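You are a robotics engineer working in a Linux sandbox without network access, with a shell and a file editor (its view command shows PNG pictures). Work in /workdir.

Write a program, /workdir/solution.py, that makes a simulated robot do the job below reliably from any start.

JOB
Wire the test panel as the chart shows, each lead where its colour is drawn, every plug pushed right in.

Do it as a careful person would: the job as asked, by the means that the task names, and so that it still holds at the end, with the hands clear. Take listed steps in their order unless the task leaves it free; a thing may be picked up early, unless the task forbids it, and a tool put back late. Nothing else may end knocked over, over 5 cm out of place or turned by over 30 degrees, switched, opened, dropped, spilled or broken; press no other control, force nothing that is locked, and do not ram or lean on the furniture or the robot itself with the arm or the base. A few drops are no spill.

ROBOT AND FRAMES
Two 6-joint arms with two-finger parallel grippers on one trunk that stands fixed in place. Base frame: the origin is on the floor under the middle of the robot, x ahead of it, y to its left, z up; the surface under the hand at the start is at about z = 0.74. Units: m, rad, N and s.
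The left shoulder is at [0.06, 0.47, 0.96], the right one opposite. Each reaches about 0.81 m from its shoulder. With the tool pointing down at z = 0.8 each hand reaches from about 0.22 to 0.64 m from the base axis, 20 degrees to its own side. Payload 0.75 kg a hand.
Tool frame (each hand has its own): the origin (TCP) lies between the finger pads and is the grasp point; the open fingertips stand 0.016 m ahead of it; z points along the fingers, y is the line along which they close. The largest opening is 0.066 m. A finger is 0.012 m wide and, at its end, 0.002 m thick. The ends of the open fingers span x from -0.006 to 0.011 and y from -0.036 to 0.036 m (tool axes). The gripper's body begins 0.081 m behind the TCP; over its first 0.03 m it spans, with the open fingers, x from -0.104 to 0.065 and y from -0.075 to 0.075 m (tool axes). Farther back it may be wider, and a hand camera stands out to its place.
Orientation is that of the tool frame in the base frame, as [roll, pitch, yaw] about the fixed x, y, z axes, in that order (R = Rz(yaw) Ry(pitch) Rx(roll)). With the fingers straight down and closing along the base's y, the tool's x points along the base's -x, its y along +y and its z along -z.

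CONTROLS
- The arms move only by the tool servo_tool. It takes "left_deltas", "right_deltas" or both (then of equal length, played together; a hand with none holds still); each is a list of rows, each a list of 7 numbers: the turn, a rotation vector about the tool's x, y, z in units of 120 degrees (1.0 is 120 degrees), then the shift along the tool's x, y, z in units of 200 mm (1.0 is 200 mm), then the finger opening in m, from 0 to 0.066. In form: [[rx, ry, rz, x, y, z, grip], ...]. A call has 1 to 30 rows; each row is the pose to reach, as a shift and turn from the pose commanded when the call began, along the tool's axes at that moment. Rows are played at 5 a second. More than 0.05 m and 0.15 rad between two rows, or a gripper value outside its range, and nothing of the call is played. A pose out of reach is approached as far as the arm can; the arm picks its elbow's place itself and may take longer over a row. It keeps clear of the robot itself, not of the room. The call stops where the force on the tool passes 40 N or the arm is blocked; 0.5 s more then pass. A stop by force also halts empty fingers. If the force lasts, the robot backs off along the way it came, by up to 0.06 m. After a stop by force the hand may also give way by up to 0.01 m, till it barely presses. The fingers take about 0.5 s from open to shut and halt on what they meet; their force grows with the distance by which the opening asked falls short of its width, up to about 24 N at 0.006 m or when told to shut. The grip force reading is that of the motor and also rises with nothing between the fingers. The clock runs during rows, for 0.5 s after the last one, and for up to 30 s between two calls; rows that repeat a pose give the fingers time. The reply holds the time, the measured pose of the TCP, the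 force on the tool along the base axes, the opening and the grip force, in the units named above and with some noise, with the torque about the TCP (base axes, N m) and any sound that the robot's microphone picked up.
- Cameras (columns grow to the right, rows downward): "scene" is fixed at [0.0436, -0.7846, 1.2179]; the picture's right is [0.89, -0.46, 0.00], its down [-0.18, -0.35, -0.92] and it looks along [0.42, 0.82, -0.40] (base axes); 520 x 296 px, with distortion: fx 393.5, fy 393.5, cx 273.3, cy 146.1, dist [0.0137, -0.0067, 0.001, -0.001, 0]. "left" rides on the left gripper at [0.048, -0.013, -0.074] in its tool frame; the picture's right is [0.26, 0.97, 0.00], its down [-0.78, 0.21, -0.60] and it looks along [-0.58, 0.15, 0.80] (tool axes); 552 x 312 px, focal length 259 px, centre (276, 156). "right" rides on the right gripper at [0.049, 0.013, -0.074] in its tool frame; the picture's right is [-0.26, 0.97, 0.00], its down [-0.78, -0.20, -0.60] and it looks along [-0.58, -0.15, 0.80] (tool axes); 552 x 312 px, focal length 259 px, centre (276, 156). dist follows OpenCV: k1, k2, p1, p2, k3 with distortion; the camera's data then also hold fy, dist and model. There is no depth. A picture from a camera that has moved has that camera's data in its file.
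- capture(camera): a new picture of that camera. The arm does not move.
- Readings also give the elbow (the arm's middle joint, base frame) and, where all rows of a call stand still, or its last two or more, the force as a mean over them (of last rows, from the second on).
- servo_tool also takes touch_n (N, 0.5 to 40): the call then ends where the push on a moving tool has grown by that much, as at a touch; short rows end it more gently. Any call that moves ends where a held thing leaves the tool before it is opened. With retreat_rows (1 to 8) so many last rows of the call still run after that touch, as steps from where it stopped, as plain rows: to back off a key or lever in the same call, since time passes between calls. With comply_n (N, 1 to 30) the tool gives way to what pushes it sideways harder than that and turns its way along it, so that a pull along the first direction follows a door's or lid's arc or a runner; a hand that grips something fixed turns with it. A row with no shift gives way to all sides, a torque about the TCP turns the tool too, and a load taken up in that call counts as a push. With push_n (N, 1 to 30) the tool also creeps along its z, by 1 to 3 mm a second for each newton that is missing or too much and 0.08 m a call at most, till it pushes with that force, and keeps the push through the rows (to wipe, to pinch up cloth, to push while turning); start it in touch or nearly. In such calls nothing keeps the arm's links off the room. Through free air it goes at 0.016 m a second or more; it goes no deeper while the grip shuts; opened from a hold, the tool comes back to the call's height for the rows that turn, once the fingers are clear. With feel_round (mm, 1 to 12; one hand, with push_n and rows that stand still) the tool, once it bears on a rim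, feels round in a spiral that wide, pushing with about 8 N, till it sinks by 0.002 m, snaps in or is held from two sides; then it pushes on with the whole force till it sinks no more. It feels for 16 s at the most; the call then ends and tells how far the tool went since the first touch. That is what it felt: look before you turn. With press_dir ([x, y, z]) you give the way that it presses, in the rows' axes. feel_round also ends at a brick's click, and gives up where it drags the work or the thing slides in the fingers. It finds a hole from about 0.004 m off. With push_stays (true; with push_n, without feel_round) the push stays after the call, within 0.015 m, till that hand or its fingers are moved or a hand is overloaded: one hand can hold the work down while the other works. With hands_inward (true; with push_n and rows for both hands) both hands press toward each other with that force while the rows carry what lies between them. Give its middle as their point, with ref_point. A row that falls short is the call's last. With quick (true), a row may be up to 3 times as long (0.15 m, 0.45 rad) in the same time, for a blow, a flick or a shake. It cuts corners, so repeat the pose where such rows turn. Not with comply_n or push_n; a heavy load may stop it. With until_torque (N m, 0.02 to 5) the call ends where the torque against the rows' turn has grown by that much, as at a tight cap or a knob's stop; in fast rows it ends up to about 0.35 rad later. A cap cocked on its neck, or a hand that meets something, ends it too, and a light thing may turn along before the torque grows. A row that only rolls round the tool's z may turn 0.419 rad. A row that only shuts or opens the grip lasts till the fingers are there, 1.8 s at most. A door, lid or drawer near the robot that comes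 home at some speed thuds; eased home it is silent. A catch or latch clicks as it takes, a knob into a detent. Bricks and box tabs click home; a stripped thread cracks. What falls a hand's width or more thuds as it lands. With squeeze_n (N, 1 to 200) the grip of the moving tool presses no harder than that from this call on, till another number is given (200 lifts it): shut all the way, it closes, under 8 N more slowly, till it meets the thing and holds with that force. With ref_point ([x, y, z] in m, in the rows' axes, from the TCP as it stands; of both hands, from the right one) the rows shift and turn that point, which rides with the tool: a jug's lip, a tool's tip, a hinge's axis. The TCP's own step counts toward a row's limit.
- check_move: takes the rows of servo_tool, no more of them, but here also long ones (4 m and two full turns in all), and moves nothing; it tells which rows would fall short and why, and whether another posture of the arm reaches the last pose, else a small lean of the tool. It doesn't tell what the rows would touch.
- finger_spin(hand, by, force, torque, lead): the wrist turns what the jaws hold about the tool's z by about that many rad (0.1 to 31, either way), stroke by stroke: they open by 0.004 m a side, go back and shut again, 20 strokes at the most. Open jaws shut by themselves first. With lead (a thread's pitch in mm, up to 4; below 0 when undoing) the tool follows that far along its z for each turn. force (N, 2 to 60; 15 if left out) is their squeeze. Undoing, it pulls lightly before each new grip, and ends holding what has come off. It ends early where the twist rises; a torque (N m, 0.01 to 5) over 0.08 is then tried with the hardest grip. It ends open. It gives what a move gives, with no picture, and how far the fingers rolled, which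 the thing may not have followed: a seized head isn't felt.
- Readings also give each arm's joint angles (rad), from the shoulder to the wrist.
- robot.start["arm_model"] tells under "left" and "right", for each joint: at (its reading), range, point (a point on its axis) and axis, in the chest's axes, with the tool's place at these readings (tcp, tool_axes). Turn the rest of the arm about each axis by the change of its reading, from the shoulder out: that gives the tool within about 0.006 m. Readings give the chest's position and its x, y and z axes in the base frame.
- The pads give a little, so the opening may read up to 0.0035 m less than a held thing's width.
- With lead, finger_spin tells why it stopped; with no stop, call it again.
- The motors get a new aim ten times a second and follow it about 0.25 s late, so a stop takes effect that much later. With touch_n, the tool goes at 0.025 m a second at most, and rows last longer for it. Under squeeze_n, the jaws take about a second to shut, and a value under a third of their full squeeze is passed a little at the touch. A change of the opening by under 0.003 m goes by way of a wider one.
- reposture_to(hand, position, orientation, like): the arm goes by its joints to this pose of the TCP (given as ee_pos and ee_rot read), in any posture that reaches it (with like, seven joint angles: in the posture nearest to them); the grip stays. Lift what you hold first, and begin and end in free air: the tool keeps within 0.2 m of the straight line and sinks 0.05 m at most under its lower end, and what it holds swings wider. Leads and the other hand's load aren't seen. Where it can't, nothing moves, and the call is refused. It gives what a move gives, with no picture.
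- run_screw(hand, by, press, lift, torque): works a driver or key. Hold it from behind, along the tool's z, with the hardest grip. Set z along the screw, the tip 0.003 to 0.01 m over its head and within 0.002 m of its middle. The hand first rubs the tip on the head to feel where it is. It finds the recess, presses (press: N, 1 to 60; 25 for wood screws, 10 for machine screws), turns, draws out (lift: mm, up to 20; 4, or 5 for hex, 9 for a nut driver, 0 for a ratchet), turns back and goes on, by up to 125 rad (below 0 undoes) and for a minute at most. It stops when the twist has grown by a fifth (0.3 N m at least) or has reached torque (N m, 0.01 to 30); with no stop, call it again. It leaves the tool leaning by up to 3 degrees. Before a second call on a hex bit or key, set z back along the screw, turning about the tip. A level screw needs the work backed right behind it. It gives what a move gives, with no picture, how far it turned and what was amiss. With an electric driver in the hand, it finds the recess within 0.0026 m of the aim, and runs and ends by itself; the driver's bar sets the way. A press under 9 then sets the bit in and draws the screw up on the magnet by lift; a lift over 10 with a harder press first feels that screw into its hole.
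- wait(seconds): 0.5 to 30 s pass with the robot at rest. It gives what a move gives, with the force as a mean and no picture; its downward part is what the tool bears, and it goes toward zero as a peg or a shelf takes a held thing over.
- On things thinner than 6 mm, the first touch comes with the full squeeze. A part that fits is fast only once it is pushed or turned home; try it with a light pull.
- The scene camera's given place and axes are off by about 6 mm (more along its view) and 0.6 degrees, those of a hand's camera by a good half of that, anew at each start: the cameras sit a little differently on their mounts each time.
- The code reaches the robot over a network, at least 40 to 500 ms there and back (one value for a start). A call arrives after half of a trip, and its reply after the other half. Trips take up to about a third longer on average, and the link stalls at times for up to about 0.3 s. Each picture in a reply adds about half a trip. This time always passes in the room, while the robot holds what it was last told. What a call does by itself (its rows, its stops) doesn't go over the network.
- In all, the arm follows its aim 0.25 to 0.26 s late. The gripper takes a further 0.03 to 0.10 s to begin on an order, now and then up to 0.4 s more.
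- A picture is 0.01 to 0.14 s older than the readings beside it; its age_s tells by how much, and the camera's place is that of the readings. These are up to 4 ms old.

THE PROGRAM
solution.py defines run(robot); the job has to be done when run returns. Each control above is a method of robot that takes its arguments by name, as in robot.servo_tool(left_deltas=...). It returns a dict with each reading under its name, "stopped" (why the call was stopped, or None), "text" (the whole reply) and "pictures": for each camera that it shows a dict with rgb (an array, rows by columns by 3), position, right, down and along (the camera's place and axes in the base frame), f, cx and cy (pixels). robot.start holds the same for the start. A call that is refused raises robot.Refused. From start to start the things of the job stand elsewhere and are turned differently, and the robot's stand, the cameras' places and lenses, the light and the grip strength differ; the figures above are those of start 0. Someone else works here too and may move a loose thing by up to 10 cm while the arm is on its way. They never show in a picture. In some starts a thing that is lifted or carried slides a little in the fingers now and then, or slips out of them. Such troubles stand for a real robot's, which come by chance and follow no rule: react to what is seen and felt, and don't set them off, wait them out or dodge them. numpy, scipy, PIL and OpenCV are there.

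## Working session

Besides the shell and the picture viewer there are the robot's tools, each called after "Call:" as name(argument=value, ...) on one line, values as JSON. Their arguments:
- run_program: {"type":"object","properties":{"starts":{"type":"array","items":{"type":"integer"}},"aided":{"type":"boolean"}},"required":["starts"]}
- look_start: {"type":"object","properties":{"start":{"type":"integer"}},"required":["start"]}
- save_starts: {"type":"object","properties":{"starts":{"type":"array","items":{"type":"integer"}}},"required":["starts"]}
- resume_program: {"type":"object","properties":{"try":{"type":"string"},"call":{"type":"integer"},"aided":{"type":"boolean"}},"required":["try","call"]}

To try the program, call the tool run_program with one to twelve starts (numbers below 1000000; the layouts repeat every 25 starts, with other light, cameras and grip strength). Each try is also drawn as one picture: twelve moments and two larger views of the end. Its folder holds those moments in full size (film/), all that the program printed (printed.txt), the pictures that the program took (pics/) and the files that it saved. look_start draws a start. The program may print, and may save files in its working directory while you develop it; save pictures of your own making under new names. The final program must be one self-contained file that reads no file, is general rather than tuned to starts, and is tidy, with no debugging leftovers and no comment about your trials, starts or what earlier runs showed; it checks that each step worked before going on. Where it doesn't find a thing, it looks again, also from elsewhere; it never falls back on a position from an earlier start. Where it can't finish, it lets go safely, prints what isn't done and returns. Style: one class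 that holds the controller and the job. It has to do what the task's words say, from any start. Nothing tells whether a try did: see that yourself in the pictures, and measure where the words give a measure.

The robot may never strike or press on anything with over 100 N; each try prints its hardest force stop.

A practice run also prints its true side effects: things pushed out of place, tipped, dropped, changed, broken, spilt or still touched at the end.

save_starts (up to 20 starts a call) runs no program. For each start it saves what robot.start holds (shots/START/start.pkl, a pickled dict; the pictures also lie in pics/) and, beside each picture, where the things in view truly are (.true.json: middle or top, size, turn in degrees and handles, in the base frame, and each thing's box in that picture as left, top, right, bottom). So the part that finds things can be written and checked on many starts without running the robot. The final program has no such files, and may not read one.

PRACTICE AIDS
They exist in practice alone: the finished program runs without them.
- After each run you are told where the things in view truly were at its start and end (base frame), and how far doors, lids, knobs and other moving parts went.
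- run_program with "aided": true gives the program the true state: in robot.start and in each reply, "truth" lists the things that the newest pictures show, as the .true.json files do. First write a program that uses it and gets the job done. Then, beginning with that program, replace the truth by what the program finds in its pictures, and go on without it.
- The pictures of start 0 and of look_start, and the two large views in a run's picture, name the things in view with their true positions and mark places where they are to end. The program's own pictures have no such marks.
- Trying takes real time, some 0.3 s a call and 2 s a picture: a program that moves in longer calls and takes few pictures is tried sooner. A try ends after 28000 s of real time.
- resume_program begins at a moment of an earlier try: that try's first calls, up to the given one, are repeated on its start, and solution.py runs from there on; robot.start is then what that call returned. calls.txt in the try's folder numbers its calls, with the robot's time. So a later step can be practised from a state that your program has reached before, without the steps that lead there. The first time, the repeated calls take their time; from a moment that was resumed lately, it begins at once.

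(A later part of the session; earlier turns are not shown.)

```bash
cd /workdir; sed -n 760,1240p wiring.py
```

```text
                                              (100, 20, True, (-0.01, 0.0, 0.16)),
                                              (90, 45, True, (0.01, 0.07, 0.15))):
                glance(arm, self.panel[:3] + np.array(offset) * [1, arm.side, 1],
                       leaning(-arm.side * azimuth, tilt, up))
            self.park(arm)
        self.calibrate(views)
        self.learn_white(views)
        self.learn_texture([view for view in views if view.rings])
        return views

    # ---------------------------------------------------------------------- chart

    def learn_white(self, views):
        """Takes each camera's colour cast from the panel's white face."""
        points = self.on_panel(self.face_points()[::8, ::8])
        for arm in self.arms.values():
            pixels = []
            for view in views:
                if view.arm is arm:
                    uv = self.project(view, points)
                    pixels.append(sample(view.rgb, uv)[self.inside(view, uv)])
            pixels = np.vstack(pixels)
            pixels = pixels[(pixels.min(axis=1) > 130) & (pixels.max(axis=1) < 245)]
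            arm.white = np.median(pixels / pixels.mean(axis=1, keepdims=True), axis=0).astype(np.float32)

    def chart_dots(self, view):
        """The colours drawn on the chart's sockets, for those that a picture shows."""
        tint = view.smooth / view.arm.white
        strong = (np.ptp(tint, axis=2) > 0.2 * tint.max(axis=2) + 10).astype(np.uint8)
        strong = cv2.morphologyEx(strong, cv2.MORPH_OPEN, cv2.getStructuringElement(cv2.MORPH_ELLIPSE, (7, 7)))
        _, _, stats, pixels = cv2.connectedComponentsWithStats(strong)
        pixels = pixels[(stats[:, 2:4].max(axis=1) < 26) & (stats[:, 4] > 0.6 * stats[:, 2] * stats[:, 3])]
        board = about_z(self.panel[3]) @ about_y(-1.1)
        rays = self.rays(view, pixels) @ board
        behind = (self.on_panel(np.array([FACE[0] + 0.05, 0, 0])) - view.position) @ board[:, 2]
        ahead = rays[:, 2] < -0.3
        flat = (rays[ahead] * behind / rays[ahead, 2:]) @ [1, 1j, 0]
        match = self.match_layout(flat, pixels[ahead], 0.7, 2.0)
        if not match or len(match[0]) < 9:
            return {}
        covered = cv2.dilate(self.finger_mask(view).astype(np.float32), np.ones((9, 9)))
        around = np.array([(u, v) for u in (-1.5, 0, 1.5) for v in (-1.5, 0, 1.5)])
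        paper = np.percentile(sample(view.grey, match[1][:, None] + 8 * around), 85)
        return {number: np.median(sample(view.rgb, uv + around), axis=0) / view.arm.white * 230 / paper
                for number, uv in enumerate(match[2])
                if self.inside(view, uv, 6) and sample(covered, uv) == 0}

    def read_chart(self):
        """Reads from the chart which two sockets each colour joins."""
        seen = {}
        for hand, azimuth, tilt, offset in (
                ("left", 0, 25, (-0.04, 0.05, 0.18)), ("left", -20, 40, (-0.06, 0.06, 0.17)),
                ("left", -20, 30, (-0.04, 0.12, 0.19)), ("left", -10, 35, (-0.08, 0.0, 0.2)),
                ("right", 20, 40, (-0.06, -0.06, 0.17)), ("right", 0, 25, (-0.04, -0.05, 0.18))):
            arm = self.take_turn(hand)
            view = self.look_from(arm, self.on_panel(np.array(offset)), leaning(azimuth, tilt))
            for number, colour in self.chart_dots(view).items():
                seen.setdefault(number, []).append(colour)
            if len(seen) < len(SOCKETS):
                continue
            colours = {number: np.median(seen[number], axis=0) for number in seen}
            gaps = sorted((np.linalg.norm(colours[a] - colours[b]), a, b)
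                          for a in colours for b in colours if a < b)
            self.leads = []
            for gap, a, b in gaps:
                if gap < 40 and a in colours and b in colours:
                    colour = (colours.pop(a) + colours.pop(b)) / 2
                    self.leads.append(SimpleNamespace(sockets=(a, b), colour=colour.astype(np.float32),
                                                      place=None))
            if not colours:
                return
        raise Trouble("the chart could not be read")

    def take_turn(self, hand):
        """Moves the other arm out of this one's way."""
        for arm in self.arms.values():
            if arm.name != hand and arm.side * self.tool(arm)[0][1] < 0.35:
                self.park(arm)
        return self.arms[hand]

    # ---------------------------------------------------------------------- plugs

    def outline(self, view, tip, axis):
        """Pixels, outward normals and weights of the outline of plugs (the axis points rearward)."""
        along, radius, angle, end, weight = OUTLINE.T
        tip, axis = tip[..., None, :], axis[..., None, :]
        ahead = ((view.position - tip) * axis).sum(axis=-1)
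        toward = view.position - tip - ahead[..., None] * axis
        distance = np.linalg.norm(toward, axis=-1)
        toward = toward / distance[..., None]
        aside = np.cross(axis, toward)
        angle = np.where(end == 0, np.sign(angle) * np.arccos(np.minimum(radius / distance, 1)),
                         np.where(end * (ahead - along) > 0, np.pi - angle, angle))[..., None]
        radial = np.cos(angle) * toward + np.sin(angle) * aside
        points = tip + along[:, None] * axis + radius[:, None] * radial
        tangent = np.where(end[:, None] == 0, axis, np.cross(axis, radial))
        uv = self.project(view, points)
        normals = unit((self.project(view, points + 1e-4 * tangent) - uv)[..., ::-1] * [1, -1] + 1e-9)
        outward = uv - self.project(view, tip + np.clip(along - end, PIN + 0.008, BARREL - 0.008)[:, None] * axis)
        outward = np.where(end[:, None] == 0, self.project(view, points + 1e-4 * radial) - uv, outward)
        normals *= np.sign((normals * outward).sum(axis=-1, keepdims=True))
        past = np.clip(along, PIN, BARREL) - along
        hidden = (past * (ahead - along) > 0) & (np.abs(past) * distance < RADIUS * np.abs(ahead - along))
        return uv, normals, weight * ~hidden * self.inside(view, uv, 2)

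    def outline_score(self, view, tip, axis, reach=1.5):
        """How much of such an outline the picture shows, from 0 to 1."""
        uv, normals, weights = self.outline(view, tip, axis)
        step = np.linalg.norm(sample(view.smooth, uv + reach * normals)
                              - sample(view.smooth, uv - reach * normals), axis=-1)
        return (weights * step / (step + 25)).sum(axis=-1) / OUTLINE[:, 4].sum()

    def fit_plug(self, views, tip, axis, spread):
        """Moves a guessed plug onto the edges in pictures.

        The spread is that of the barrel's middle and of the axis, as a 6 x 6 matrix.
        """
        start = np.r_[tip + MIDDLE * axis, axis]
        prior = np.linalg.inv(spread + 1e-12 * np.eye(6))
        prior[3:, 3:] += 1e4 * np.outer(axis, axis)
        state, steps = start.copy(), np.arange(-6, 6.01, 0.5)
        for softness in (3.0, 2.0, 1.5, 1.0, 0.8, 0.6, 0.6):
            trials = state + np.vstack([np.zeros(6), 1e-5 * np.eye(6)])
            axes = unit(trials[:, 3:])
            information, pull, support = prior.copy(), prior @ (start - state), []
            for view in views:
                uv, normals, weights = self.outline(view, trials[:, :3] - MIDDLE * axes, axes)
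                jacobian = ((uv[1:] - uv[0]) * normals[0]).sum(axis=-1).T / 1e-5
                profile = sample(view.smooth, uv[0, :, None] + steps[:, None] * normals[0, :, None])
                slope = np.linalg.norm(profile[:, 2:] - profile[:, :-2], axis=-1)
                peak = (slope[:, 1:-1] >= slope[:, 2:]) & (slope[:, 1:-1] >= slope[:, :-2])
                merit = peak * np.sqrt(slope[:, 1:-1]) * np.exp(-0.25 * (steps[2:-2] / softness) ** 2)
                best = merit.argmax(axis=1)
                a, b, c = (slope[np.arange(len(best)), best + k] for k in range(3))
                gaps = steps[best + 2] + np.clip(0.25 * (c - a) / (2 * b - a - c + 1e-6), -0.25, 0.25)
                sure = weights[0] * b ** 2 / (b ** 2 + 50) / (1 + (gaps / softness) ** 2) ** 2
                information += jacobian.T * sure @ jacobian / softness ** 2
                pull += jacobian.T @ (sure * gaps) / softness ** 2
                support.append(sure.sum() / OUTLINE[:, 4].sum())
            state += np.linalg.solve(information, pull)
        axis = unit(state[3:])
        return SimpleNamespace(tip=state[:3] - MIDDLE * axis, middle=state[:3], axis=axis,
                               support=np.array(support), spread=np.linalg.inv(information))

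    def likeness(self, view, lead):
        """For each pixel, how much it looks like a lead's colour in some light or shade."""
        if view.misfit is None:
            pixels = view.smooth / view.arm.white
            brightness = pixels.max(axis=2) + 40
            view.misfit = {}
            for other in self.leads:
                colour = other.colour
                shade = np.clip(pixels @ colour / (colour @ colour), 0.4 if colour.min() > 150 else 0.15, 1.25)
                gap = pixels - shade[..., None] * colour
                gap -= np.clip(gap.mean(axis=2, keepdims=True), 0, 12)
                view.misfit[other.sockets] = np.sqrt(np.einsum("ijk,ijk->ij", gap, gap)) / brightness
        own = view.misfit[lead.sockets]
        rival = np.min([misfit for key, misfit in view.misfit.items() if key != lead.sockets], axis=0)
        like = np.exp(-(own / 0.13) ** 2) / (1 + np.exp(np.clip((own - rival) / 0.02 - 2, -9, 9)))
        return like.astype(np.float32)

    def behind_panel(self, eye, points):
        eye, points = ((p - self.panel[:3]) @ about_z(self.panel[3]) for p in (eye, points))
        share = np.clip(points[..., 2:] / (points[..., 2:] - eye[2] - 1e-9), 0, 1)
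        crossing = np.abs(points + share * (eye - points))[..., :2]
        return (points[..., 2] < 0) & (crossing < FACE).all(axis=-1)

    def hidden(self, view, points):
        """Which points a picture cannot show, being outside it or behind a finger or the panel."""
        uv = self.project(view, points)
        return (~self.inside(view, uv, 2) | (sample(view.fingers, uv) > 0)
                | self.behind_panel(view.position, points))

    @staticmethod
    def find_bars(view, like):
        """Short bars of a colour: strength, pixel, angle and width of each, the strongest first."""
        bars = []
        for width in (9, 12, 16, 21, 28):
            small, tone = (cv2.resize(image, None, fx=8 / width, fy=8 / width, interpolation=cv2.INTER_AREA)
                           for image in (view.smooth, like))
            tone = cv2.blur(tone, (5, 5))
            rows, columns = np.nonzero(tone > 0.35)
            if not len(rows):
                continue
            small = cv2.GaussianBlur(small, (0, 0), 0.8)
            spots = np.c_[columns, rows].astype(np.float32)
            angles = np.arange(12) * np.pi / 12
            strength = []
            for angle in angles:
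                along, across = np.array([[np.cos(angle), np.sin(angle)], [-np.sin(angle), np.cos(angle)]])
                offsets = np.array([-3.5, 0, 3.5])[:, None, None] * along + np.array([-6, -2, 2, 6])[:, None] * across
                c = sample(small, spots[:, None, None] + offsets)
                gaps = c[:, :, [0, 0, 3, 3]] - c[:, :, [1, 2, 1, 2]]
                edge = np.sqrt(np.einsum("ijkl,ijkl->ijk", gaps, gaps).min(axis=2))
                strength.append((edge / (edge + 30)).mean(axis=1))
            merit = np.zeros(tone.shape, np.float32)
            merit[rows, columns] = np.max(strength, axis=0) * tone[rows, columns]
            peaks = ((merit == cv2.dilate(merit, np.ones((7, 7)))) & (merit > 0.12))[rows, columns]
            bars += [(merit[rows[k], columns[k]], (spots[k] + 0.5) * width / 8 - 0.5,
                      angles[np.argmax([row[k] for row in strength])], width) for k in np.nonzero(peaks)[0]]
        return sorted(bars, key=lambda bar: -bar[0])

    def plug_merit(self, views, likes, middle, axis):
        """How well pictures bear out plugs of a colour, one number for each picture."""
        merits = []
        for view, like in zip(views, likes):
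            aside = unit(np.cross(axis, view.position - middle))
            spots = np.array([(s, side) for s in (-0.009, 0, 0.009) for side in (-0.003, 0.003)]
                             + [(s - MIDDLE, 0) for s in (0.046, 0.05, 0.055, 0.004, 0.008, 0.011)])
            points = middle[:, None] + spots[:, :1] * axis[:, None] + spots[:, 1:] * aside[:, None]
            tone = sample(like, self.project(view, points))
            merit = tone[:, :6].mean(axis=1) * (self.outline_score(view, middle - MIDDLE * axis, axis)
                                                + 0.2 * (tone[:, 6:9] - tone[:, 9:]).mean(axis=1))
            merits.append(np.where(self.hidden(view, points[:, :6]).mean(axis=1) > 0.4, 0.15, merit))
        return np.array(merits)

    def find_plugs(self, views, lead, near=None):
        """Finds a lead's plugs, lying loose or else near a place, in pictures from different places."""
        likes = [self.likeness(view, lead) * (view.fingers == 0) for view in views]
        floor = self.panel[2] - PANEL_HEIGHT
        taken = self.on_panel(SOCKETS[list(self.seated)] + [0, 0, MIDDLE - PIN])
        guesses = []
        for view, like in zip(views, likes):
            count = 0
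            for _, uv, angle, width in self.find_bars(view, like):
                ray = self.rays(view, uv)
                middles = view.position + ray * (2 * RADIUS * view.f / width * np.arange(0.7, 1.5, 0.015))[:, None]
                local = (middles - self.panel[:3]) @ about_z(self.panel[3])
                low = np.where((np.abs(local[:, :2]) < FACE).all(axis=1), self.panel[2], floor - 0.012)
                keep = (middles[:, 2] > low) & (local[:, 2] < 0.08) & (local[:, 0] < 0.2)
                if near is not None:
                    keep = np.linalg.norm(middles - near, axis=1) < 0.1
                keep &= (np.linalg.norm(middles[:, None] - taken, axis=2) > 0.009).all(axis=1)
                middles = middles[keep]
                if not len(middles):
                    continue
                tones = sum(np.where(self.hidden(v, middles), 0.4, sample(tone, self.project(v, middles)))
                            for v, tone in zip(views, likes)) - 0.2 * np.abs(middles[:, 2] - floor - RADIUS)
                middles = middles[np.argsort(-tones)[:12]]
                along = self.rays(view, uv + [np.cos(angle), np.sin(angle)]) - ray
                along = unit(along - unit(ray) * (along @ unit(ray)))
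                swings = np.radians(np.r_[-60:61:20, 120:241:20])[:, None]
                axes = np.cos(swings) * along + np.sin(swings) * unit(ray)
                axes = axes[axes[:, 2] > -0.5]
                middles, axes = np.repeat(middles, len(axes), axis=0), np.tile(axes, (len(middles), 1))
                merits = self.plug_merit(views, likes, middles, axes).mean(axis=0)
                guesses.append((merits.max(), middles[merits.argmax()], axes[merits.argmax()]))
                count += 1
                if count == 12:
                    break
        plugs = []
        for _, middle, axis in sorted(guesses, key=lambda guess: -guess[0])[:8]:
            trials = [self.refine_plug(views, likes, middle, way * axis, 0.004, 0.2) for way in (1, -1)]
            plugs.append(max(trials, key=lambda plug: plug.merit))
        found = []
        for plug in sorted(plugs, key=lambda plug: -plug.merit):
            if (np.linalg.norm(plug.middle - taken, axis=1) > 0.009).all() \
                    and all(np.linalg.norm(plug.middle - other.middle) > 0.011 for other in found):
                found.append(plug)
        return found

    def refine_plug(self, views, likes, middle, axis, shift, swing):
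        """Searches round a guessed plug, then fits it to the edges."""
        random = np.random.default_rng(0)
        for scale in (1, 0.5):
            middles = middle + scale * shift * random.normal(size=(120, 3)) * (np.arange(120) > 0)[:, None] / 2
            axes = unit(axis + scale * swing * random.normal(size=(120, 3)) * (np.arange(120) > 0)[:, None] / 2)
            best = self.plug_merit(views, likes, middles, axes).mean(axis=0).argmax()
            middle, axis = middles[best], axes[best]
        showing = [view for view in views if not self.hidden(view, middle)] or views
        plug = self.fit_plug(showing, middle - MIDDLE * axis, axis, np.diag([shift] * 3 + [swing] * 3) ** 2)
        plug.merits = self.plug_merit(views, likes, plug.middle[None], plug.axis[None])[:, 0]
        plug.merit = plug.merits.mean()
        return plug

    def views_of(self, target, hand=None):
        """Yields pictures of a place, each from a direction unlike those before."""
        arm = self.take_turn(hand or ("left" if target[1] > 0 else "right"))
        arm.grip = OPEN
        offset, mounting = self.camera_mount(arm)
        options, sights = [], []
        for azimuth in range(-120, 121, 20):
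            for tilt in (-30, -15, 0, 15):
                axes = leaning(azimuth, tilt)
                sight = axes @ mounting @ unit(np.array([0, -0.12, 1]))
                distance = max(0.23, (self.panel[2] + 0.165 - target[2]) / -sight[2])
                position = target - distance * sight - axes @ offset
                q = self.easy_posture(arm, position, axes)
                if q is not None and self.room(position, axes, OPEN)[0] > 0.02:
                    behind = self.behind_panel(target - distance * sight, target - 0.01 * UP)
                    cost = 4 * distance + 2 * behind + 0.3 * self.strain(q)
                    options.append(SimpleNamespace(q=q, sight=sight, cost=cost))
        while options:
            best = min(options, key=lambda option: option.cost + 0.25 * np.abs(option.q - arm.q).max() + sum(
                4 * max(0.5 - np.linalg.norm(option.sight - sight), 0) for sight in sights))
            options = [option for option in options if option is not best]
            sights.append(best.sight)
            self.travel({arm.name: best.q})
            yield self.look(arm)

    def stations(self):
        """Places on the mat round the panel, the likeliest for a plug first."""
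        spots = [(-0.15, 0), (-0.12, 0.22), (0.06, 0.22), (0.06, -0.22), (-0.12, -0.22),
                 (0, 0.07), (0, -0.07), (-0.15, 0.11), (-0.15, -0.11), (-0.03, 0.33), (-0.03, -0.33)]
        heights = [0 if (np.abs(spot) < FACE).all() else -PANEL_HEIGHT for spot in spots]
        return list(self.on_panel(np.c_[spots, heights] + RADIUS * UP))

    def take_stock(self):
        """Notes roughly where each lead lies."""
        merits = {lead.sockets: 0.3 for lead in self.leads}
        for station in self.stations()[:5]:
            views = list(islice(self.views_of(station), 2))
            for lead in self.leads:
                plugs = self.find_plugs(views, lead) if views else []
                self.note("stock", lead.sockets, [(p.middle.round(3).tolist(), float(round(p.merit, 2))) for p in plugs[:3] if p.merit > 0.2])
                if plugs and plugs[0].merit > merits[lead.sockets]:
                    merits[lead.sockets], lead.place = plugs[0].merit, plugs[0].middle

    def locate(self, lead):
        """Finds a lead's loose plugs where they should be, or else anywhere round the panel."""
        places = self.stations()
        if lead.place is not None:
            places = [lead.place] + sorted(places, key=lambda place: np.linalg.norm(place - lead.place))
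        for place in places:
            views = []
            for view in islice(self.views_of(place), 3 if place is lead.place else 2):
                views.append(view)
                if len(views) < 2:
                    continue
                plugs = self.find_plugs(views, lead)
                self.note("found", [(p.middle.round(3).tolist(), p.axis.round(2).tolist(), p.merits.round(2).tolist()) for p in plugs[:3]])
                plugs = [plug for plug in plugs if plug.merit > max(0.4, 0.6 * plugs[0].merit)]
                if plugs:
                    lead.place = plugs[0].middle
                    return plugs[:2], views
        raise Trouble("a plug was not found")

    # ------------------------------------------------------------------- planning

    def hand_points(self, opening):
        finger = self.skins[0] + [0, opening / 2, 0]
        return np.vstack([finger, finger * [1, -1, 1], self.skins[1]])

    def hand_tree(self, position, axes, opening, held=None):
        points = self.hand_points(opening)
        if held:
            points = np.vstack([points, held.tip + np.arange(0, 0.08, 0.01)[:, None] * held.axis])
        return cKDTree(position + points @ axes.T)

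    def gap(self, tree, position, axes, opening):
        """The distance, up to 0.06 m, of a hand from the points of the other."""
        points = position + self.hand_points(opening)[::2] @ axes.T
        return min(tree.query(points, distance_upper_bound=0.06)[0].min(), 0.06)

    def room(self, position, axes, opening):
        """The hand's room from solid things, and how far it intrudes where cables rise."""
        points = self.hand_points(opening)
        margin = np.interp(points[:, 2], [-0.08, 0.016], [0.003, 0.0])
        points = position + points @ axes.T
        x, y, z = ((points - self.panel[:3]) @ about_z(self.panel[3])).T
        beyond = np.array([np.abs(x) - FACE[0], np.abs(y) - FACE[1], z])
        gaps = [z + PANEL_HEIGHT + 0.001,
                np.linalg.norm(np.maximum(beyond, 0), axis=0) + np.minimum(beyond.max(axis=0), 0),
                np.max([0.9 * (CHART[0] + 0.45 * z - x), np.abs(y) - CHART[1], z - CHART[2]], axis=0)]
        crowding = 0
        for number in self.seated:
            away = np.hypot(x - SOCKETS[number, 0], y - SOCKETS[number, 1])
            gaps.append(np.hypot(away, np.maximum(z - PLUG + PIN + 0.003, 0)) - RADIUS)
            crowding += np.max(np.clip(1 - away / 0.035, 0, 1) * np.clip((0.085 - z) / 0.04, 0, 1))
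        return (np.min(gaps, axis=0) - margin).min(), crowding

    def easy_posture(self, arm, position, axes):
        """The posture for a pose with the wrist bent forward, clear of its limits; or None."""
        return next((q for q in self.postures(arm, position, axes, 0.15) if q[4] > 0.22), None)

    @staticmethod
    def strain(q):
        """A cost for postures near the end of the reach or with a nearly straight wrist."""
        return 3 * max(0.9 - q[2], 0) + 3 * max(0.45 - q[4], 0) + 0.1 * abs(q[3]) + 0.05 * abs(q[5])

    @staticmethod
    def facing(arm, position, tilt, swivel=0):
        """Tool axes with the fingers leaning away from the shoulder, or by a swivel more across."""
        away = position - arm.shoulder
        return leaning(np.degrees(np.arctan2(away[1], away[0])) - arm.side * swivel, tilt)

    @staticmethod
    def grasped(angle, along=MIDDLE):
        """A plug in the tool frame, its pin turned from the fingers toward the camera by an angle."""
        axis = -np.array([np.sin(np.radians(angle)), 0, np.cos(np.radians(angle))])
        return SimpleNamespace(tip=PINCH - along * axis, axis=axis)

    @staticmethod
    def angle_of(held):
        return np.degrees(np.arctan2(-held.axis[0], -held.axis[2]))

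    @staticmethod
    def by_pin(held):
        return (PINCH - held.tip) @ held.axis < PIN - 0.004

    @staticmethod
    def upright(held, azimuth):
        """Tool axes that make a held plug vertical, with the fingers leaning toward an azimuth."""
        ahead = unit(UP - held.axis * held.axis[2])
        return about_z(np.radians(azimuth)) @ np.array([ahead, np.cross(held.axis, ahead), held.axis])

    @staticmethod
    def placed(held, position, axes):
        """A held plug in the base frame."""
        tip, axis = position + axes @ held.tip, axes @ held.axis
        return SimpleNamespace(tip=tip, axis=axis, middle=tip + MIDDLE * axis, rear=tip + PLUG * axis)

    def over(self, held, number, azimuth, height):
        """The pose that holds a plug upright with its tip at a height over a socket."""
        axes = self.upright(held, azimuth)
        return self.on_panel(SOCKETS[number]) + height * UP - axes @ held.tip, axes

    def way_in(self, arm, held, number, chance=0.0):
        """The cost and azimuth of the best way to put a held plug into a socket."""
        ways = [(np.inf, None)]
        for azimuth in range(-120, 121, 5):
            position, axes = self.over(held, number, azimuth, -PIN)
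            low = self.easy_posture(arm, position - 0.008 * UP, axes)
            if low is None or self.easy_posture(arm, position + 0.05 * UP, axes) is None:
                continue
            room, crowding = self.room(position + 0.002 * UP, axes, CLEAR)
            if room > -0.004:
                ways.append((self.strain(low) + 0.7 * crowding + 200 * max(0.002 - room, 0)
                             + abs(azimuth + 35 * arm.side) / 150 + chance * self.random.random(), azimuth))
        return min(ways, key=lambda way: way[0])

    def share_out(self, lead):
        """Decides which hand fills which socket of a lead."""
        costs = {(hand, number): self.way_in(self.arms[hand], self.grasped(45), number)[0]
                 + 6 * max(-self.arms[hand].side * SOCKETS[number, 1] - 0.02, 0) for hand in HANDS for number in lead.sockets}
        hands = min(product(HANDS, repeat=2), key=lambda hands: 1.5 * (hands[0] == hands[1]) + sum(
            min(costs[pair], 50) for pair in zip(hands, lead.sockets)))
        lead.hands = dict(zip(lead.sockets, hands))
        self.note("share", lead.hands, {k: round(float(v), 1) for k, v in costs.items()})

    def duties(self, arm, lead):
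        """The free sockets of a lead that an arm is to fill, the farthest from the robot first."""
        return sorted((number for number, hand in lead.hands.items()
                       if hand == arm.name and number not in self.seated), key=lambda n: -SOCKETS[n, 0])

    def misfit(self, arm, held, lead):
        """The cost of going on with a hold: an arm with no socket to fill must hold the pin."""
        numbers = self.duties(arm, lead)
        if not numbers or self.by_pin(held):
            return 0 if not numbers and self.by_pin(held) else np.inf
        return self.way_in(arm, held, numbers[0])[0]

    @staticmethod
    def cable_room(arm, plug, position, axes):
        """How far the cable of a hanging plug passes in front of the motor, or on its inner side."""
        x, y, z = axes.T @ (plug.tip + (PLUG + 0.015) * plug.axis + [0.02, 0, 0.1] - position) - PINCH
        front = z * np.sin(np.radians(GRAZING)) - x * np.cos(np.radians(GRAZING))
        aside = max(-arm.side * y - 0.026, arm.side * y - 0.045)
        return np.hypot(max(front, 0), max(aside, 0)) + min(max(front, aside), 0)

    def best_grasp(self, plug, choices, tree=None, chance=0.0, hanging=False, like=None):
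        """The best way to take a plug, among choices of an arm, a hold and a cost.

        The tree holds the points of the other hand, if the plug is in the air.
        """
        grasps = [SimpleNamespace(cost=np.inf)]
        across = unit(np.cross(plug.axis, [1, 0.02, 0.03] if abs(plug.axis[2]) > 0.7 else UP))
        for (arm, held, cost), slant, roll in product(choices, (0, -0.2, 0.2, -0.4, 0.4) if hanging else (0,),
                                                      np.radians(range(0, 360, 10))):
            axis = unit(held.axis + [0, slant, 0])
            along = (PINCH - held.tip) @ held.axis
            opening = CLEAR if self.by_pin(held) else AROUND + 0.015 * abs(slant)
            inner, outer = unit(UP - axis * axis[2]), turn(roll * plug.axis) @ across
            axes = np.array([plug.axis, outer, np.cross(plug.axis, outer)]).T @ [axis, inner, np.cross(axis, inner)]
            position, ahead = plug.tip + along * plug.axis - axes @ PINCH, axes[:, 2]
            retreat = unit(UP - ahead) if tree is None else -ahead
            q = self.easy_posture(arm, position, axes) if ahead[2] < 0.3 else None
            if q is None or self.easy_posture(arm, position + APPROACH * retreat, axes) is None:
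                continue
            room, crowding = self.room(position + 0.002 * UP, axes, opening)
            gap = 0.06 if tree is None else min(self.gap(tree, position - back * ahead, axes, opening)
```

```bash
cd /workdir; sed -n 1240,1804p wiring.py
```

```text
            gap = 0.06 if tree is None else min(self.gap(tree, position - back * ahead, axes, opening)
                                                for back in (0.012, APPROACH))
            if room > -0.002 and gap > 0.008:
                total = (cost + self.strain(q) + 0.5 * crowding + 500 * max(0.001 - room, 0)
                         + 100 * max(0.02 - gap, 0) + (3 if tree is None else 0.5) * axes[2, 1] ** 2
                         + 1.5 * slant ** 2 + chance * self.random.random())
                if tree is not None:
                    total += max(0.3 - ahead[0], 0) + (0 if like is None else 1.5 - np.trace(axes.T @ like) / 2)
                if hanging:
                    total += (25 * max(0.04 - self.cable_room(arm, plug, position, axes), 0)
                              + 30 * max(0.05 - gap, 0))
                grasps.append(SimpleNamespace(cost=total, arm=arm, plug=plug, axis=axis, along=along, axes=axes,
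                                              position=position, retreat=retreat, opening=opening))
        return min(grasps, key=lambda grasp: grasp.cost)

    def lookout(self, arm, number, pose):
        """A posture from which an arm sees a socket from the side while the other, at a pose, fills it."""
        worker, socket = self.other(arm), self.on_panel(SOCKETS[number])
        tree = self.hand_tree(pose[0], pose[1], CLEAR)
        first = unit((socket - pose[0] - pose[1] @ worker.mount[0])[:2])
        offset, mounting = self.camera_mount(arm)
        plugs = self.on_panel(SOCKETS[list(self.seated)])
        options = []
        free = np.array([[-0.42, -0.43, 1], [0.42, -0.43, 1]] if arm.held else [[0, -0.25, 1]])
        for azimuth, tilt, ray, distance in product(range(-130, 131, 10), (10, 20, 30, 40, 50), unit(free),
                                                    (0.2, 0.24, 0.28)):
            axes = leaning(azimuth, tilt)
            sight = axes @ mounting @ ray
            position = socket - distance * sight - axes @ offset
            q = self.easy_posture(arm, position, axes)
            if q is None or position[2] < socket[2] + 0.075:
                continue
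            if arm.held and np.linalg.norm(self.placed(arm.held, position, axes).rear - socket
                                           - (PLUG - PIN) * UP) > SPAN:
                continue
            line = socket + 0.015 * UP - np.linspace(0.02, 0.12, 21)[:, None] * sight
            blocked = (np.linalg.norm((line[:, None] - plugs)[..., :2], axis=2) < 0.012) \
                & (line[:, 2:] < socket[2] + 0.05)
            options.append((self.strain(q) + 2.5 * (first @ unit(sight[:2])) ** 2 + 5 * distance
                            + 0.7 * blocked.any() + 80 * max(0.012 - tree.query(line)[0].min(), 0)
                            + 8 * max(socket[2] + ABOVE - position[2], 0), q, position, axes))
        for _, q, position, axes in sorted(options, key=lambda option: option[0]):
            if self.room(position, axes, arm.grip)[0] > 0.02 and all(
                    self.gap(tree, position - rise * UP, axes, arm.grip) > 0.035 for rise in (0, 0.04, -0.03)):
                return q
        raise Trouble("there is no room for both hands")

    def within_reach(self, arm, position, axes):
        """The posture for a pose, or for the nearest one toward the shoulder."""
        for share in np.arange(0, 0.6, 0.015):
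            q = self.easy_posture(arm, position + share * (arm.shoulder - position) * [1, 1, 0], axes)
            if q is not None:
                return q
        raise Trouble(f"the {arm.name} arm cannot reach {np.round(position, 3)}")

    def shifted(self, arm, q, height, aside=0.0):
        """A posture like a given one, raised to a height and drawn toward the shoulder as need be."""
        position, axes = self.tool_at(arm, q)
        position = np.r_[position[0], position[1] + arm.side * aside, max(position[2], height)]
        for share in np.arange(0, 0.6, 0.015):
            for other in self.postures(arm, position + share * (arm.shoulder - position) * [1, 1, 0], axes, 0.03):
                if other[4] * q[4] > 0 and np.abs(other - q).max() < 2:
                    return other
        return q

    def blend(self, arm, first, last, count):
        """Postures that turn the wrist's joints evenly while the TCP keeps to a straight line."""
        start, end = self.forward(arm, first)[0], self.forward(arm, last)[0]
        path = []
        for share in np.arange(1, count) / count:
            q = first + share * (last - first)
            for _ in range(3):
                here = self.forward(arm, q)[0]
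                jacobian = np.array([self.forward(arm, q + d)[0] - here for d in 1e-4 * np.eye(6)[:3]]).T / 1e-4
                q[:3] += np.linalg.solve(jacobian.T @ jacobian + 0.001 * np.eye(3),
                                         jacobian.T @ (start + share * (end - start) - here))
                q[2] = max(q[2], 0.5)
            path.append(q)
        return path + [last]

    def route(self, stops):
        """Paths through equally many postures for each hand given, which the hands reach together."""
        arms = [self.arms[hand] for hand in stops]
        paths = {hand: [] for hand in stops}
        firsts = [arm.q for arm in arms]
        for lasts in zip(*stops.values()):
            way = max(max(np.abs(b - a).max() / 0.11,
                          np.linalg.norm(self.forward(arm, b)[0] - self.forward(arm, a)[0]) / 0.03)
                      for arm, a, b in zip(arms, firsts, lasts))
            if way > 0.1 or not paths[arms[0].name]:
                for arm, a, b in zip(arms, firsts, lasts):
                    paths[arm.name] += self.blend(arm, a, b, int(way) + 1)
                firsts = lasts
        return paths

    def clearance(self, paths):
        """The least room that the hands have on paths, from things high up and from each other."""
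        least = 0.06
        for k in range(len(next(iter(paths.values())))):
            poses = [(*self.tool_at(arm, paths[arm.name][k] if arm.name in paths else arm.q), arm.grip)
                     for arm in self.arms.values()]
            least = min([least, self.gap(self.hand_tree(*poses[0]), *poses[1]) - 0.01]
                        + [self.room(*pose)[0] for pose in poses if pose[0][2] > self.panel[2] + 0.1])
        return least

    def travel(self, goals, height=ABOVE):
        """Takes hands up, across at a height over the panel's face, and down to postures."""
        tries = []
        for rise, aside in ((0, 0), (0.03, 0), (0, 0.025), (0.03, 0.04), (0.07, 0), (0.12, 0.02)):
            level = self.panel[2] + height + rise
            paths = self.route({hand: [self.shifted(self.arms[hand], q, level, aside)
                                       for q in (self.arms[hand].q, goal)] + [goal]
                                for hand, goal in goals.items()})
            tries.append((self.clearance(paths), paths))
            if tries[-1][0] > 0.012:
                break
        for hand in goals:
            self.arms[hand].drift = np.zeros(6)
        self.follow(max(tries, key=lambda trial: trial[0])[1])

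    # ------------------------------------------------------------------- grasping

    def holds(self, arm):
        """Tells by the fingers' opening whether an arm still has its plug."""
        if arm.held:
            low, high = (0.0015, 0.006) if self.by_pin(arm.held) else (0.007, 0.0135)
            if not low < self.reply[arm.name + "_width"] < high:
                arm.held = None
        return arm.held is not None

    def fit_hold(self, view, held, swing, slide, depth):
        """The hold that best fits a picture, among those swung, slid and set deeper from a given one."""
        shares = np.array(list(product(*(np.linspace(-1, 1, count) for count in (7, 25, 5)))))
        angles = np.radians(self.angle_of(held) + swing * shares[:, 0])
        axes = -np.c_[np.sin(angles), 0 * angles, np.cos(angles)]
        along = (PINCH - held.tip) @ held.axis
        tips = (held.tip + along * held.axis + (slide * shares[:, 1:2] - along) * axes
                + depth * shares[:, 2:] * np.cross(axes, [0, 1, 0]))
        local = self.hand_view(view)
        best = (self.outline_score(local, tips, axes, 1.0) - 0.02 * np.abs(shares).sum(axis=1)).argmax()
        return self.fit_plug([local], tips[best], axes[best],
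                             np.diag([0.001, 0.0004, 0.001, 0.035, 0.015, 0.035]) ** 2)

    def check_hold(self, arm, view, doubt=False):
        """Measures how the plug sits between the fingers, if it is in doubt or has shifted."""
        if not self.holds(arm):
            raise Trouble("a plug is not between the fingers")
        held, local = arm.held, self.hand_view(view)
        if self.by_pin(held):
            return
        fits = [self.fit_hold(view, held, 2, 0.001, 0.0005), self.fit_hold(view, held, 9, 0.006, 0.002)]
        fits += [self.fit_hold(view, self.grasped(angle), 12, 0.014, 0.004) for angle in (15, 40, 65, 90, 115)]
        fit = fits[np.argmax([fit.support[0] for fit in fits] - np.r_[0, 0.03, [0.07] * 5])]
        marks = np.array([[0], [PIN], [BARREL]])
        shift = np.abs(self.project(local, fit.tip + marks * fit.axis)
                       - self.project(local, held.tip + marks * held.axis))[:, 1].max()
        self.note("hold", arm.name, 1000 * fit.tip, self.angle_of(fit), fit.support, "was", 1000 * held.tip, self.angle_of(held), fits[0].support, shift)
        if fit.support[0] > 0.2 and (doubt or shift > 3):
            arm.held = fit

    def sight_again(self, plug, lead, views):
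        """Finds a plug again in the first of some pictures; the others help if it has not moved."""
        view, likes = views[0], [self.likeness(view, lead) for view in views]

        def fitted(middle, axis, spread):
            fit = self.fit_plug([view], middle - MIDDLE * axis, axis, np.diag(spread) ** 2)
            fit.merit = self.plug_merit([view], likes, fit.middle[None], fit.axis[None])[0, 0]
            return fit

        seen = self.refine_plug(views, likes, plug.middle, plug.axis, 0.004, 0.06)
        seen = fitted(seen.middle, seen.axis, [0.002] * 3 + [0.03] * 3)
        sight = unit(seen.middle - view.position)
        if seen.support[0] < 0.55:
            moved = max((self.refine_plug([view], likes[:1], seen.middle + way * sight, seen.axis, 0.006, 0.08)
                         for way in (-0.008, 0, 0.008, 0.016, 0.024)), key=lambda other: other.merit)
            if moved.merit > seen.merit + 0.08:
                seen = moved
        if seen.merit < 0.25:
            raise Trouble("a plug is not where it was seen")
        rise = self.panel[2] - PANEL_HEIGHT + RADIUS - seen.middle[2]
        if abs(rise) < 0.006 and abs(seen.axis[2]) < 0.45:
            axis = unit(seen.axis - sight * seen.axis[2] / sight[2])
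            flat = max((fitted(seen.middle + sight * rise / sight[2] + slide * axis, axis,
                               [0.002, 0.002, 0.0002, 0.04, 0.04, 0.002]) for slide in (0, -0.002, 0.002)),
                       key=lambda other: other.merit + other.support[0])
            self.note("flat", 1000 * rise, seen.axis[2], seen.merit, seen.support, flat.merit, flat.support)
            if flat.merit > seen.merit - (0.2 if abs(rise) < 0.003 else 0.05):
                seen = flat
        return seen

    def take(self, grasp, lead, views):
        """Grasps a plug from a few centimetres off, looking at it again on the way."""
        arm, axes, plug = grasp.arm, grasp.axes, grasp.plug
        lying = grasp.position[2] < self.panel[2] + 0.02
        for distance, tolerance in ((0.015, 0), (0, 0), (0, 0.002), (0, 0.003), (0, 0.004)):
            before = plug
            plug, views = self.sight_again(plug, lead, [self.look(arm)] + views), []
            pinch = plug.tip + grasp.along * plug.axis
            turned = turn(np.cross(axes @ grasp.axis, plug.axis)) @ axes
            if distance and self.easy_posture(arm, pinch - turned @ PINCH, turned) is not None and self.room(
                    pinch - turned @ PINCH + 0.002 * UP, turned, grasp.opening)[0] > 0.0005:
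                axes = turned
            goal = pinch - axes @ PINCH
            goal[2] += max(0, self.panel[2] - PANEL_HEIGHT + 0.0003 - (goal + axes @ (FINGER[2] * [1, 0, 1]))[2])
            position, now = self.tool(arm)
            miss = now.T @ (goal + axes @ PINCH - position) - PINCH
            self.note("plug", plug.middle, plug.axis, plug.support, plug.merit, 1000 * (plug.middle - before.middle), "miss", 1000 * miss)
            if np.linalg.norm(miss * [1, 0.4, 1]) < tolerance * (1 + 0.8 * lying):
                break
            self.line(arm, goal + distance * grasp.retreat, axes, speed=0.05,
                      push=0 if lying and not distance else None)
        else:
            raise Trouble("the fingers did not get round a plug")
        self.note("width", self.set_grip(arm, 0.0))
        axis = unit(now.T @ plug.axis * [1, 0, 1])
        arm.held = SimpleNamespace(tip=now.T @ (pinch - position) * [1, 0, 1] - grasp.along * axis, axis=axis)
        if not self.holds(arm):
            raise Trouble("the fingers missed a plug")

    def let_go(self, arm):
        """Relaxes the arm, opens the fingers a little and draws them back."""
        self.line(arm, self.tool(arm)[0] + 0.001 * UP, push=0)
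        self.set_grip(arm, CLEAR)
        arm.held = None
        position, axes = self.tool(arm)
        self.line(arm, position + 0.045 * unit(0.4 * UP - axes[:, 2]), speed=0.08)

    def pick_up(self, lead):
        """Takes a lead that lies loose by one of its plugs."""
        plugs, views = self.locate(lead)
        choices = [(arm, held, min(self.misfit(arm, held, lead), 4) + abs(self.angle_of(held) - 45) / 100)
                   for arm in self.arms.values() for held in map(self.grasped, (38, 45, 52, 65, 78, 90, 105))]
        grasp = min((self.best_grasp(plug, choices, chance=0.5 * lead.mishaps) for plug in plugs),
                    key=lambda grasp: grasp.cost)
        if grasp.cost == np.inf:
            raise Trouble("a lead lies where no hand can take it")
        self.note("pick", lead.sockets, grasp.arm.name, grasp.cost, self.angle_of(grasp), grasp.axes[:, 2])
        arm = self.take_turn(grasp.arm.name)
        arm.grip = grasp.opening
        self.travel({arm.name: self.easy_posture(arm, grasp.position + APPROACH * grasp.retreat, grasp.axes)})
        self.take(grasp, lead, views)
        self.line(arm, self.tool(arm)[0] + 0.03 * UP)
        self.check_hold(arm, self.look(arm), True)

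    def meeting_place(self):
        """Where a plug is held out for a hand to take: over the panel's front edge, in reach of both."""
        return np.array([np.clip(self.panel[0] - FACE[0], 0.34, 0.38), 0, self.panel[2] + 0.14])

    def held_at(self, arm, position, tilt):
        """A posture at a place with the fingers leaning away from the shoulder, by about a tilt."""
        for change in (0, -8, -16, -24, -32):
< truncated lines 252-301 >
...r n in lead.sockets if n in self.seated)]) + (PLUG - PIN) * UP
        way = np.linalg.norm((place - anchor)[:2])
        place = place + (anchor - place) * [1, 1, 0] * max(1 - 0.13 / way, 0)
        options = []
        for tilt, swivel in product((45, 60, 75, 90), (-40, -20, 0, 20, 40, 60)):
            axes = self.facing(arm, place, tilt, swivel)
            position = place - axes @ (arm.held.tip + MIDDLE * arm.held.axis)
            q = self.easy_posture(arm, position, axes)
            if q is not None and self.room(position, axes, 0)[0] > 0.02:
                plug = self.placed(arm.held, position, axes)
                grasp = self.best_grasp(plug, self.wanted(taker, lead, (40,)), self.hand_tree(position, axes, 0.004))
                options.append((self.strain(q) + min(grasp.cost, 50) + 0.3 * lead.mishaps * self.random.random(),
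                                q, plug))
        if not options:
            raise Trouble("there is no place to hand a plug over")
        _, q, plug = min(options, key=lambda option: option[0])
        self.travel({arm.name: q, taker.name: self.shifted(taker, self.beside(taker), 0, max(
            taker.side * place[1], 0) + 0.08)})
        return plug

    def wanted(self, arm, lead, angles):
        """The holds that an arm can go on with, as choices for a grasp."""
        holds = [self.grasped(angle) for angle in angles] if self.duties(arm, lead) \
            else [self.grasped(85, PIN_HOLD)]
        return [(arm, held, min(self.misfit(arm, held, lead), 10)) for held in holds]

    def views_near(self, grasp, tree):
        """Yields pictures of a plug in the air, taken a little way back from a planned grasp."""
        arm, target = grasp.arm, grasp.plug.middle
        offset, mounting = self.camera_mount(arm)
        wanted = unit(target - grasp.position - grasp.axes @ offset)
        options, sights = [], []
        for azimuth, tilt in product(range(-130, 131, 10), (15, 30, 45)):
            axes = leaning(azimuth, tilt)
            sight = axes @ mounting @ unit(np.array([0, -0.15, 1]))
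            position = target - 0.2 * sight - axes @ offset
            q = self.easy_posture(arm, position, axes)
            if q is not None and self.room(position, axes, OPEN)[0] > 0.03 \
                    and self.gap(tree, position, axes, OPEN) > 0.025:
                options.append((np.linalg.norm(sight - wanted) + 0.5 * self.strain(q) - tilt / 100, q, sight))
        arm.grip = OPEN
        for _, q, sight in sorted(options, key=lambda option: option[0]):
            if all(np.linalg.norm(sight - other) > 0.27 for other in sights):
                self.travel({arm.name: q}, 0 if sights else ABOVE)
                sights.append(sight)
                yield self.look(arm)

    def take_from(self, holder, lead, expected, angles):
        """Has the other hand find and take a plug that an arm holds out or lets hang."""
        arm = self.other(holder)
        choices = self.wanted(arm, lead, angles)
        hanging = not any(number in self.seated for number in lead.sockets)
        tree = self.hand_tree(*self.tool(holder), self.reply[holder.name + "_width"], hanging and holder.held)
        hanging = hanging and bool(self.duties(arm, lead))
        grasp = self.best_grasp(expected, choices, tree, 0.3 * lead.mishaps, hanging)
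        if grasp.cost == np.inf:
            raise Trouble("a plug cannot be handed over")
        views = []
        for view, merit in zip(self.views_near(grasp, tree), (None, 0.55, 0.4, 0.3)):
            views.append(view)
            plugs = merit and [plug for plug in self.find_plugs(views, lead, expected.middle)
                               if plug.merit > merit and plug.axis @ expected.axis > 0.5]
            self.note("in air", [(p.middle.round(3).tolist(), p.axis.round(2).tolist(), p.merits.round(2).tolist()) for p in (plugs or [])[:2]])
            if plugs:
                break
        else:
            raise Trouble("a plug was not seen in the air")
        grasp = self.best_grasp(plugs[0], choices, tree, 0.1 * lead.mishaps, hanging, grasp.axes)
        if grasp.cost == np.inf:
            raise Trouble("a plug cannot be handed over")
        self.note("air grasp", arm.name, grasp.cost, self.angle_of(grasp), grasp.axis[1], grasp.axes[:, 2], self.cable_room(arm, grasp.plug, grasp.position, grasp.axes))
        arm.grip, arm.drift = grasp.opening, np.zeros(6)
        stops = [self.easy_posture(arm, grasp.position + (APPROACH + back * np.array([1, 1, 0])) * grasp.retreat,
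                                   grasp.axes) for back in (0.05, 0.025, 0)]
        self.follow(self.route({arm.name: [q for q in stops if q is not None] or [arm.q]}))
        self.take(grasp, lead, views)
        self.check_hold(arm, self.look(arm), True)

    def unplug(self, lead, number):
        """Pulls a plug out again, so as to get at the other end of its lead."""
        arm, held = self.take_turn(lead.hands[number]), self.grasped(45)
        del self.seated[number]
        try:
            azimuth = self.way_in(arm, held, number, 0.2 * lead.mishaps)[1]
            arm.grip = CLEAR
            position, axes = self.over(held, number, azimuth, -PIN)
            self.travel({arm.name: self.within_reach(arm, position + 0.045 * unit(0.4 * UP - axes[:, 2]), axes)})
            for back in (0.015, 0, 0):
                self.look(arm)
                self.line(arm, position - back * axes[:, 2], axes, speed=0.05)
            self.set_grip(arm, 0.0)
            arm.held = held
            self.check_hold(arm, self.look(arm), True)
            for pull in (6, 12):
                self.line(arm, self.tool(arm)[0] + 0.022 * UP, speed=0.03, push=-pull)
                if self.tool(arm)[0][2] > position[2] + PIN:
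                    return self.check_hold(arm, self.look(arm), True)
            raise Trouble("a plug did not come out")
        except Trouble:
            self.seated[number] = lead
            self.let_go(arm)
            raise

    # ------------------------------------------------------------------ inserting

    def measure_hold(self, arm):
        """Measures how the plug sits between the fingers with both cameras."""
        views = [self.look(arm), self.look(self.other(arm))]
        self.check_hold(arm, views[0])
        if self.holds(views[1].arm):
            self.check_hold(views[1].arm, views[1])
        if not all(view.fixed for view in views):
            return self.note("no stereo", [view.fixed for view in views])
        position, axes = self.tool(arm)
        plug = self.placed(arm.held, position, axes)
        for _ in range(2):
            plug = self.fit_plug(views, plug.tip, plug.axis, np.diag([0.002] * 3 + [0.06] * 3) ** 2)
        held = SimpleNamespace(tip=axes.T @ (plug.tip - position), axis=axes.T @ plug.axis)
        self.note("stereo", 1000 * held.tip, self.angle_of(held), plug.support, "moved", 1000 * (held.tip - arm.held.tip))
        if plug.support.min() > 0.12:
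            arm.held = held

    def tip_from(self, arm, number):
        return self.placed(arm.held, *self.tool(arm)).tip - self.on_panel(SOCKETS[number])

    def dip(self, arm, number, azimuth, offset):
        """Lines the pin up with a socket and lowers it by the shoulder alone; tells if it went in."""
        slope = self.jacobian(arm, arm.q, arm.held.tip)[:3, 1]
        height = self.tip_from(arm, number)[2]
        for tolerance in np.linspace(0.0005, 0.0012, 12):
            height = 0.009 if height < 0.0025 else min(height - 0.001, 0.007)
            position, axes = self.over(arm.held, number, azimuth, 0)
            self.line(arm, position + offset + slope * height / slope[2], axes, speed=0.05)
            tip = self.tip_from(arm, number)
            height, miss = tip[2], np.linalg.norm(tip - offset - slope * tip[2] / slope[2])
            if miss < tolerance and height < 0.0085:
                break
        self.note("hover", 1000 * tip, 1000 * miss, 1000 * tolerance)
        return self.sink(arm, number)

    def sink(self, arm, number):
        """Lowers the pin by the shoulder alone; tells if it went into the socket."""
        slope = self.jacobian(arm, arm.q, arm.held.tip)[2, 1]
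        change = np.array([0, -(self.tip_from(arm, number)[2] + 0.007) / slope, 0, 0, 0, 0])
        self.follow({arm.name: [arm.q + share * change for share in (0.33, 0.66, 1)]}, hold=2, push=0)
        self.note("dip", 1000 * self.tip_from(arm, number), self.reply[arm.name + "_ft_force"])
        return self.tip_from(arm, number)[2] < -0.003

    def rub(self, arm, number, azimuth, offset, push=2.0, radius=0.0025, turns=2):
        """Slides the pin's tip round on the face, pressing lightly; tells if it fell into the socket."""
        position, axes = self.over(arm.held, number, azimuth, -0.002)
        shares = np.linspace(0.08, 1, 24)
        spiral = radius * np.sqrt(shares) * np.exp(2j * np.pi * turns * shares)
        self.follow({arm.name: [self.posture(arm, position + offset + [z.real, z.imag, 0], axes)
                                for z in np.r_[spiral, spiral[-1] / 2, 0]]}, push=push)
        self.note("rub", 1000 * self.tip_from(arm, number), self.reply[arm.name + "_ft_force"])
        return self.sink(arm, number)

    def push_home(self, arm, number, azimuth):
        """Pushes a plug whose pin is in the socket's mouth; tells if it snapped in or else stands a pull."""
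        snaps = self.snaps
        for depth, push in ((0.011, 0), (0.014, 3), (0.016, 7), (0.016, 11), (0.016, 14)):
            self.line(arm, *self.over(arm.held, number, azimuth, -depth), speed=0.02, push=push)
            if self.snaps == snaps and push != 3:
                self.check_hold(arm, self.look(arm))
            tip = self.tip_from(arm, number)
            self.note("push", push, 1000 * tip, self.reply[arm.name + "_ft_force"])
            if self.snaps > snaps and push > 10:
                return True
            if self.snaps == snaps and (tip[2] > -0.005 or np.linalg.norm(tip[:2]) > 0.005):
                return False
        if tip[2] > -0.0135:
            return False
        self.line(arm, self.tool(arm)[0] + 0.002 * UP, speed=0.02, push=-6)
        self.check_hold(arm, self.look(arm))
        self.note("pull", 1000 * self.tip_from(arm, number), self.reply[arm.name + "_ft_force"])
        fast = self.tip_from(arm, number)[2] < -0.0125
        if fast:
            self.line(arm, *self.over(arm.held, number, azimuth, -0.016), speed=0.02, push=9)
        return fast

    def insert(self, arm, lead, number):
        """Guides the held plug into a socket, with the other hand's camera looking on, and lets go."""
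        other = self.other(arm)
        azimuth = self.way_in(arm, arm.held, number, 0.2 * lead.mishaps)[1]
        if not other.held:
            other.grip = OPEN
        goals = {arm.name: self.within_reach(arm, *self.over(arm.held, number, azimuth, 0.03)),
                 other.name: self.lookout(other, number, self.over(arm.held, number, azimuth, 0))}
        self.note("insert", number, arm.name, azimuth)
        self.come_level()
        self.travel(goals)
        planned = arm.held
        self.check_hold(arm, self.look(arm), True)
        for attempt in range(8):
            if abs(self.angle_of(arm.held) - self.angle_of(planned)) > 5 \
                    and self.room(*self.over(arm.held, number, azimuth, -PIN), CLEAR)[0] < -0.006:
                raise Trouble("a plug has swung in the fingers")
            self.line(arm, *self.over(arm.held, number, azimuth, 0.012), speed=0.06, push=0 if attempt else None)
            self.measure_hold(arm)
            offset = 0.0009 * (attempt > 2) * np.array([np.cos(2.4 * attempt), np.sin(2.4 * attempt), 0])
            if self.dip(arm, number, azimuth, offset) and self.push_home(arm, number, azimuth):
                self.seated[number] = lead
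                return self.let_go(arm)
            self.line(arm, self.tool(arm)[0] + (0.008 - self.tip_from(arm, number)[2]) * UP, speed=0.05, push=0)
        lead.regrasp = arm.name
        raise Trouble("a plug did not go into its socket")

    # ------------------------------------------------------------------------ job

    def advance(self, lead):
        """Does the next step toward connecting a lead."""
        done = [number for number in lead.sockets if number in self.seated]
        holders = [arm for arm in self.arms.values() if self.holds(arm)]
        unfit = [arm for arm in holders
                 if lead.regrasp == arm.name or self.misfit(arm, arm.held, lead) == np.inf]
        lead.regrasp = None
        if not holders:
            self.unplug(lead, done[0]) if done else self.pick_up(lead)
        elif done and len(holders) == 2:
            self.let_go((unfit + [arm for arm in holders if self.by_pin(arm.held)] + holders)[0])
        elif done and (unfit or self.by_pin(holders[0].held)):
            giver = holders[0]
            self.take_from(giver, lead, self.hold_out(giver, lead), (30, 40, 48))
            self.let_go(giver)
        elif not done and (unfit or len(holders) == 1):
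            holder = holders[0] if len(holders) == 1 else self.other(unfit[0])
            self.take_from(holder, lead, self.hang(holder), (38, 44, 49))
        else:
            number, arm = min(((number, arm) for arm in holders for number in self.duties(arm, lead)),
                              key=lambda pair: -SOCKETS[pair[0], 0])
            self.insert(arm, lead, number)

    def recover(self):
        """Opens the hands that hold nothing and lifts those that are low."""
        for arm in self.arms.values():
            try:
                if not self.holds(arm) and arm.grip < CLEAR:
                    self.set_grip(arm, CLEAR)
                position, axes = self.tool(arm)
                if position[2] < self.panel[2] + 0.06 or not arm.held:
                    self.line(arm, position + 0.04 * unit(UP - 0.5 * axes[:, 2] * (not arm.held)), push=0)
            except Trouble as trouble:
                self.note(trouble)

    def connect(self, lead):
        """Seats both plugs of a lead, taking up the work again after a mishap."""
        self.share_out(lead)
        lead.mishaps, lead.regrasp = 0, None
        for _ in range(30):
            if all(number in self.seated for number in lead.sockets) or lead.mishaps > 8:
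                return
            try:
                self.advance(lead)
            except Trouble as trouble:
                self.note("TROUBLE", trouble)
                lead.mishaps += 1
                self.recover()
            self.mark(lead.sockets)

    def order(self, lead):
        """Sorts leads from the far row to the near one, short ones first, and those in front before those aside."""
        first, second = SOCKETS[list(lead.sockets)]
        return (-max(first[0], second[0]), round(np.linalg.norm(first - second), 1),
                1 if lead.place is None else abs(lead.place[1] - self.panel[1]))
```

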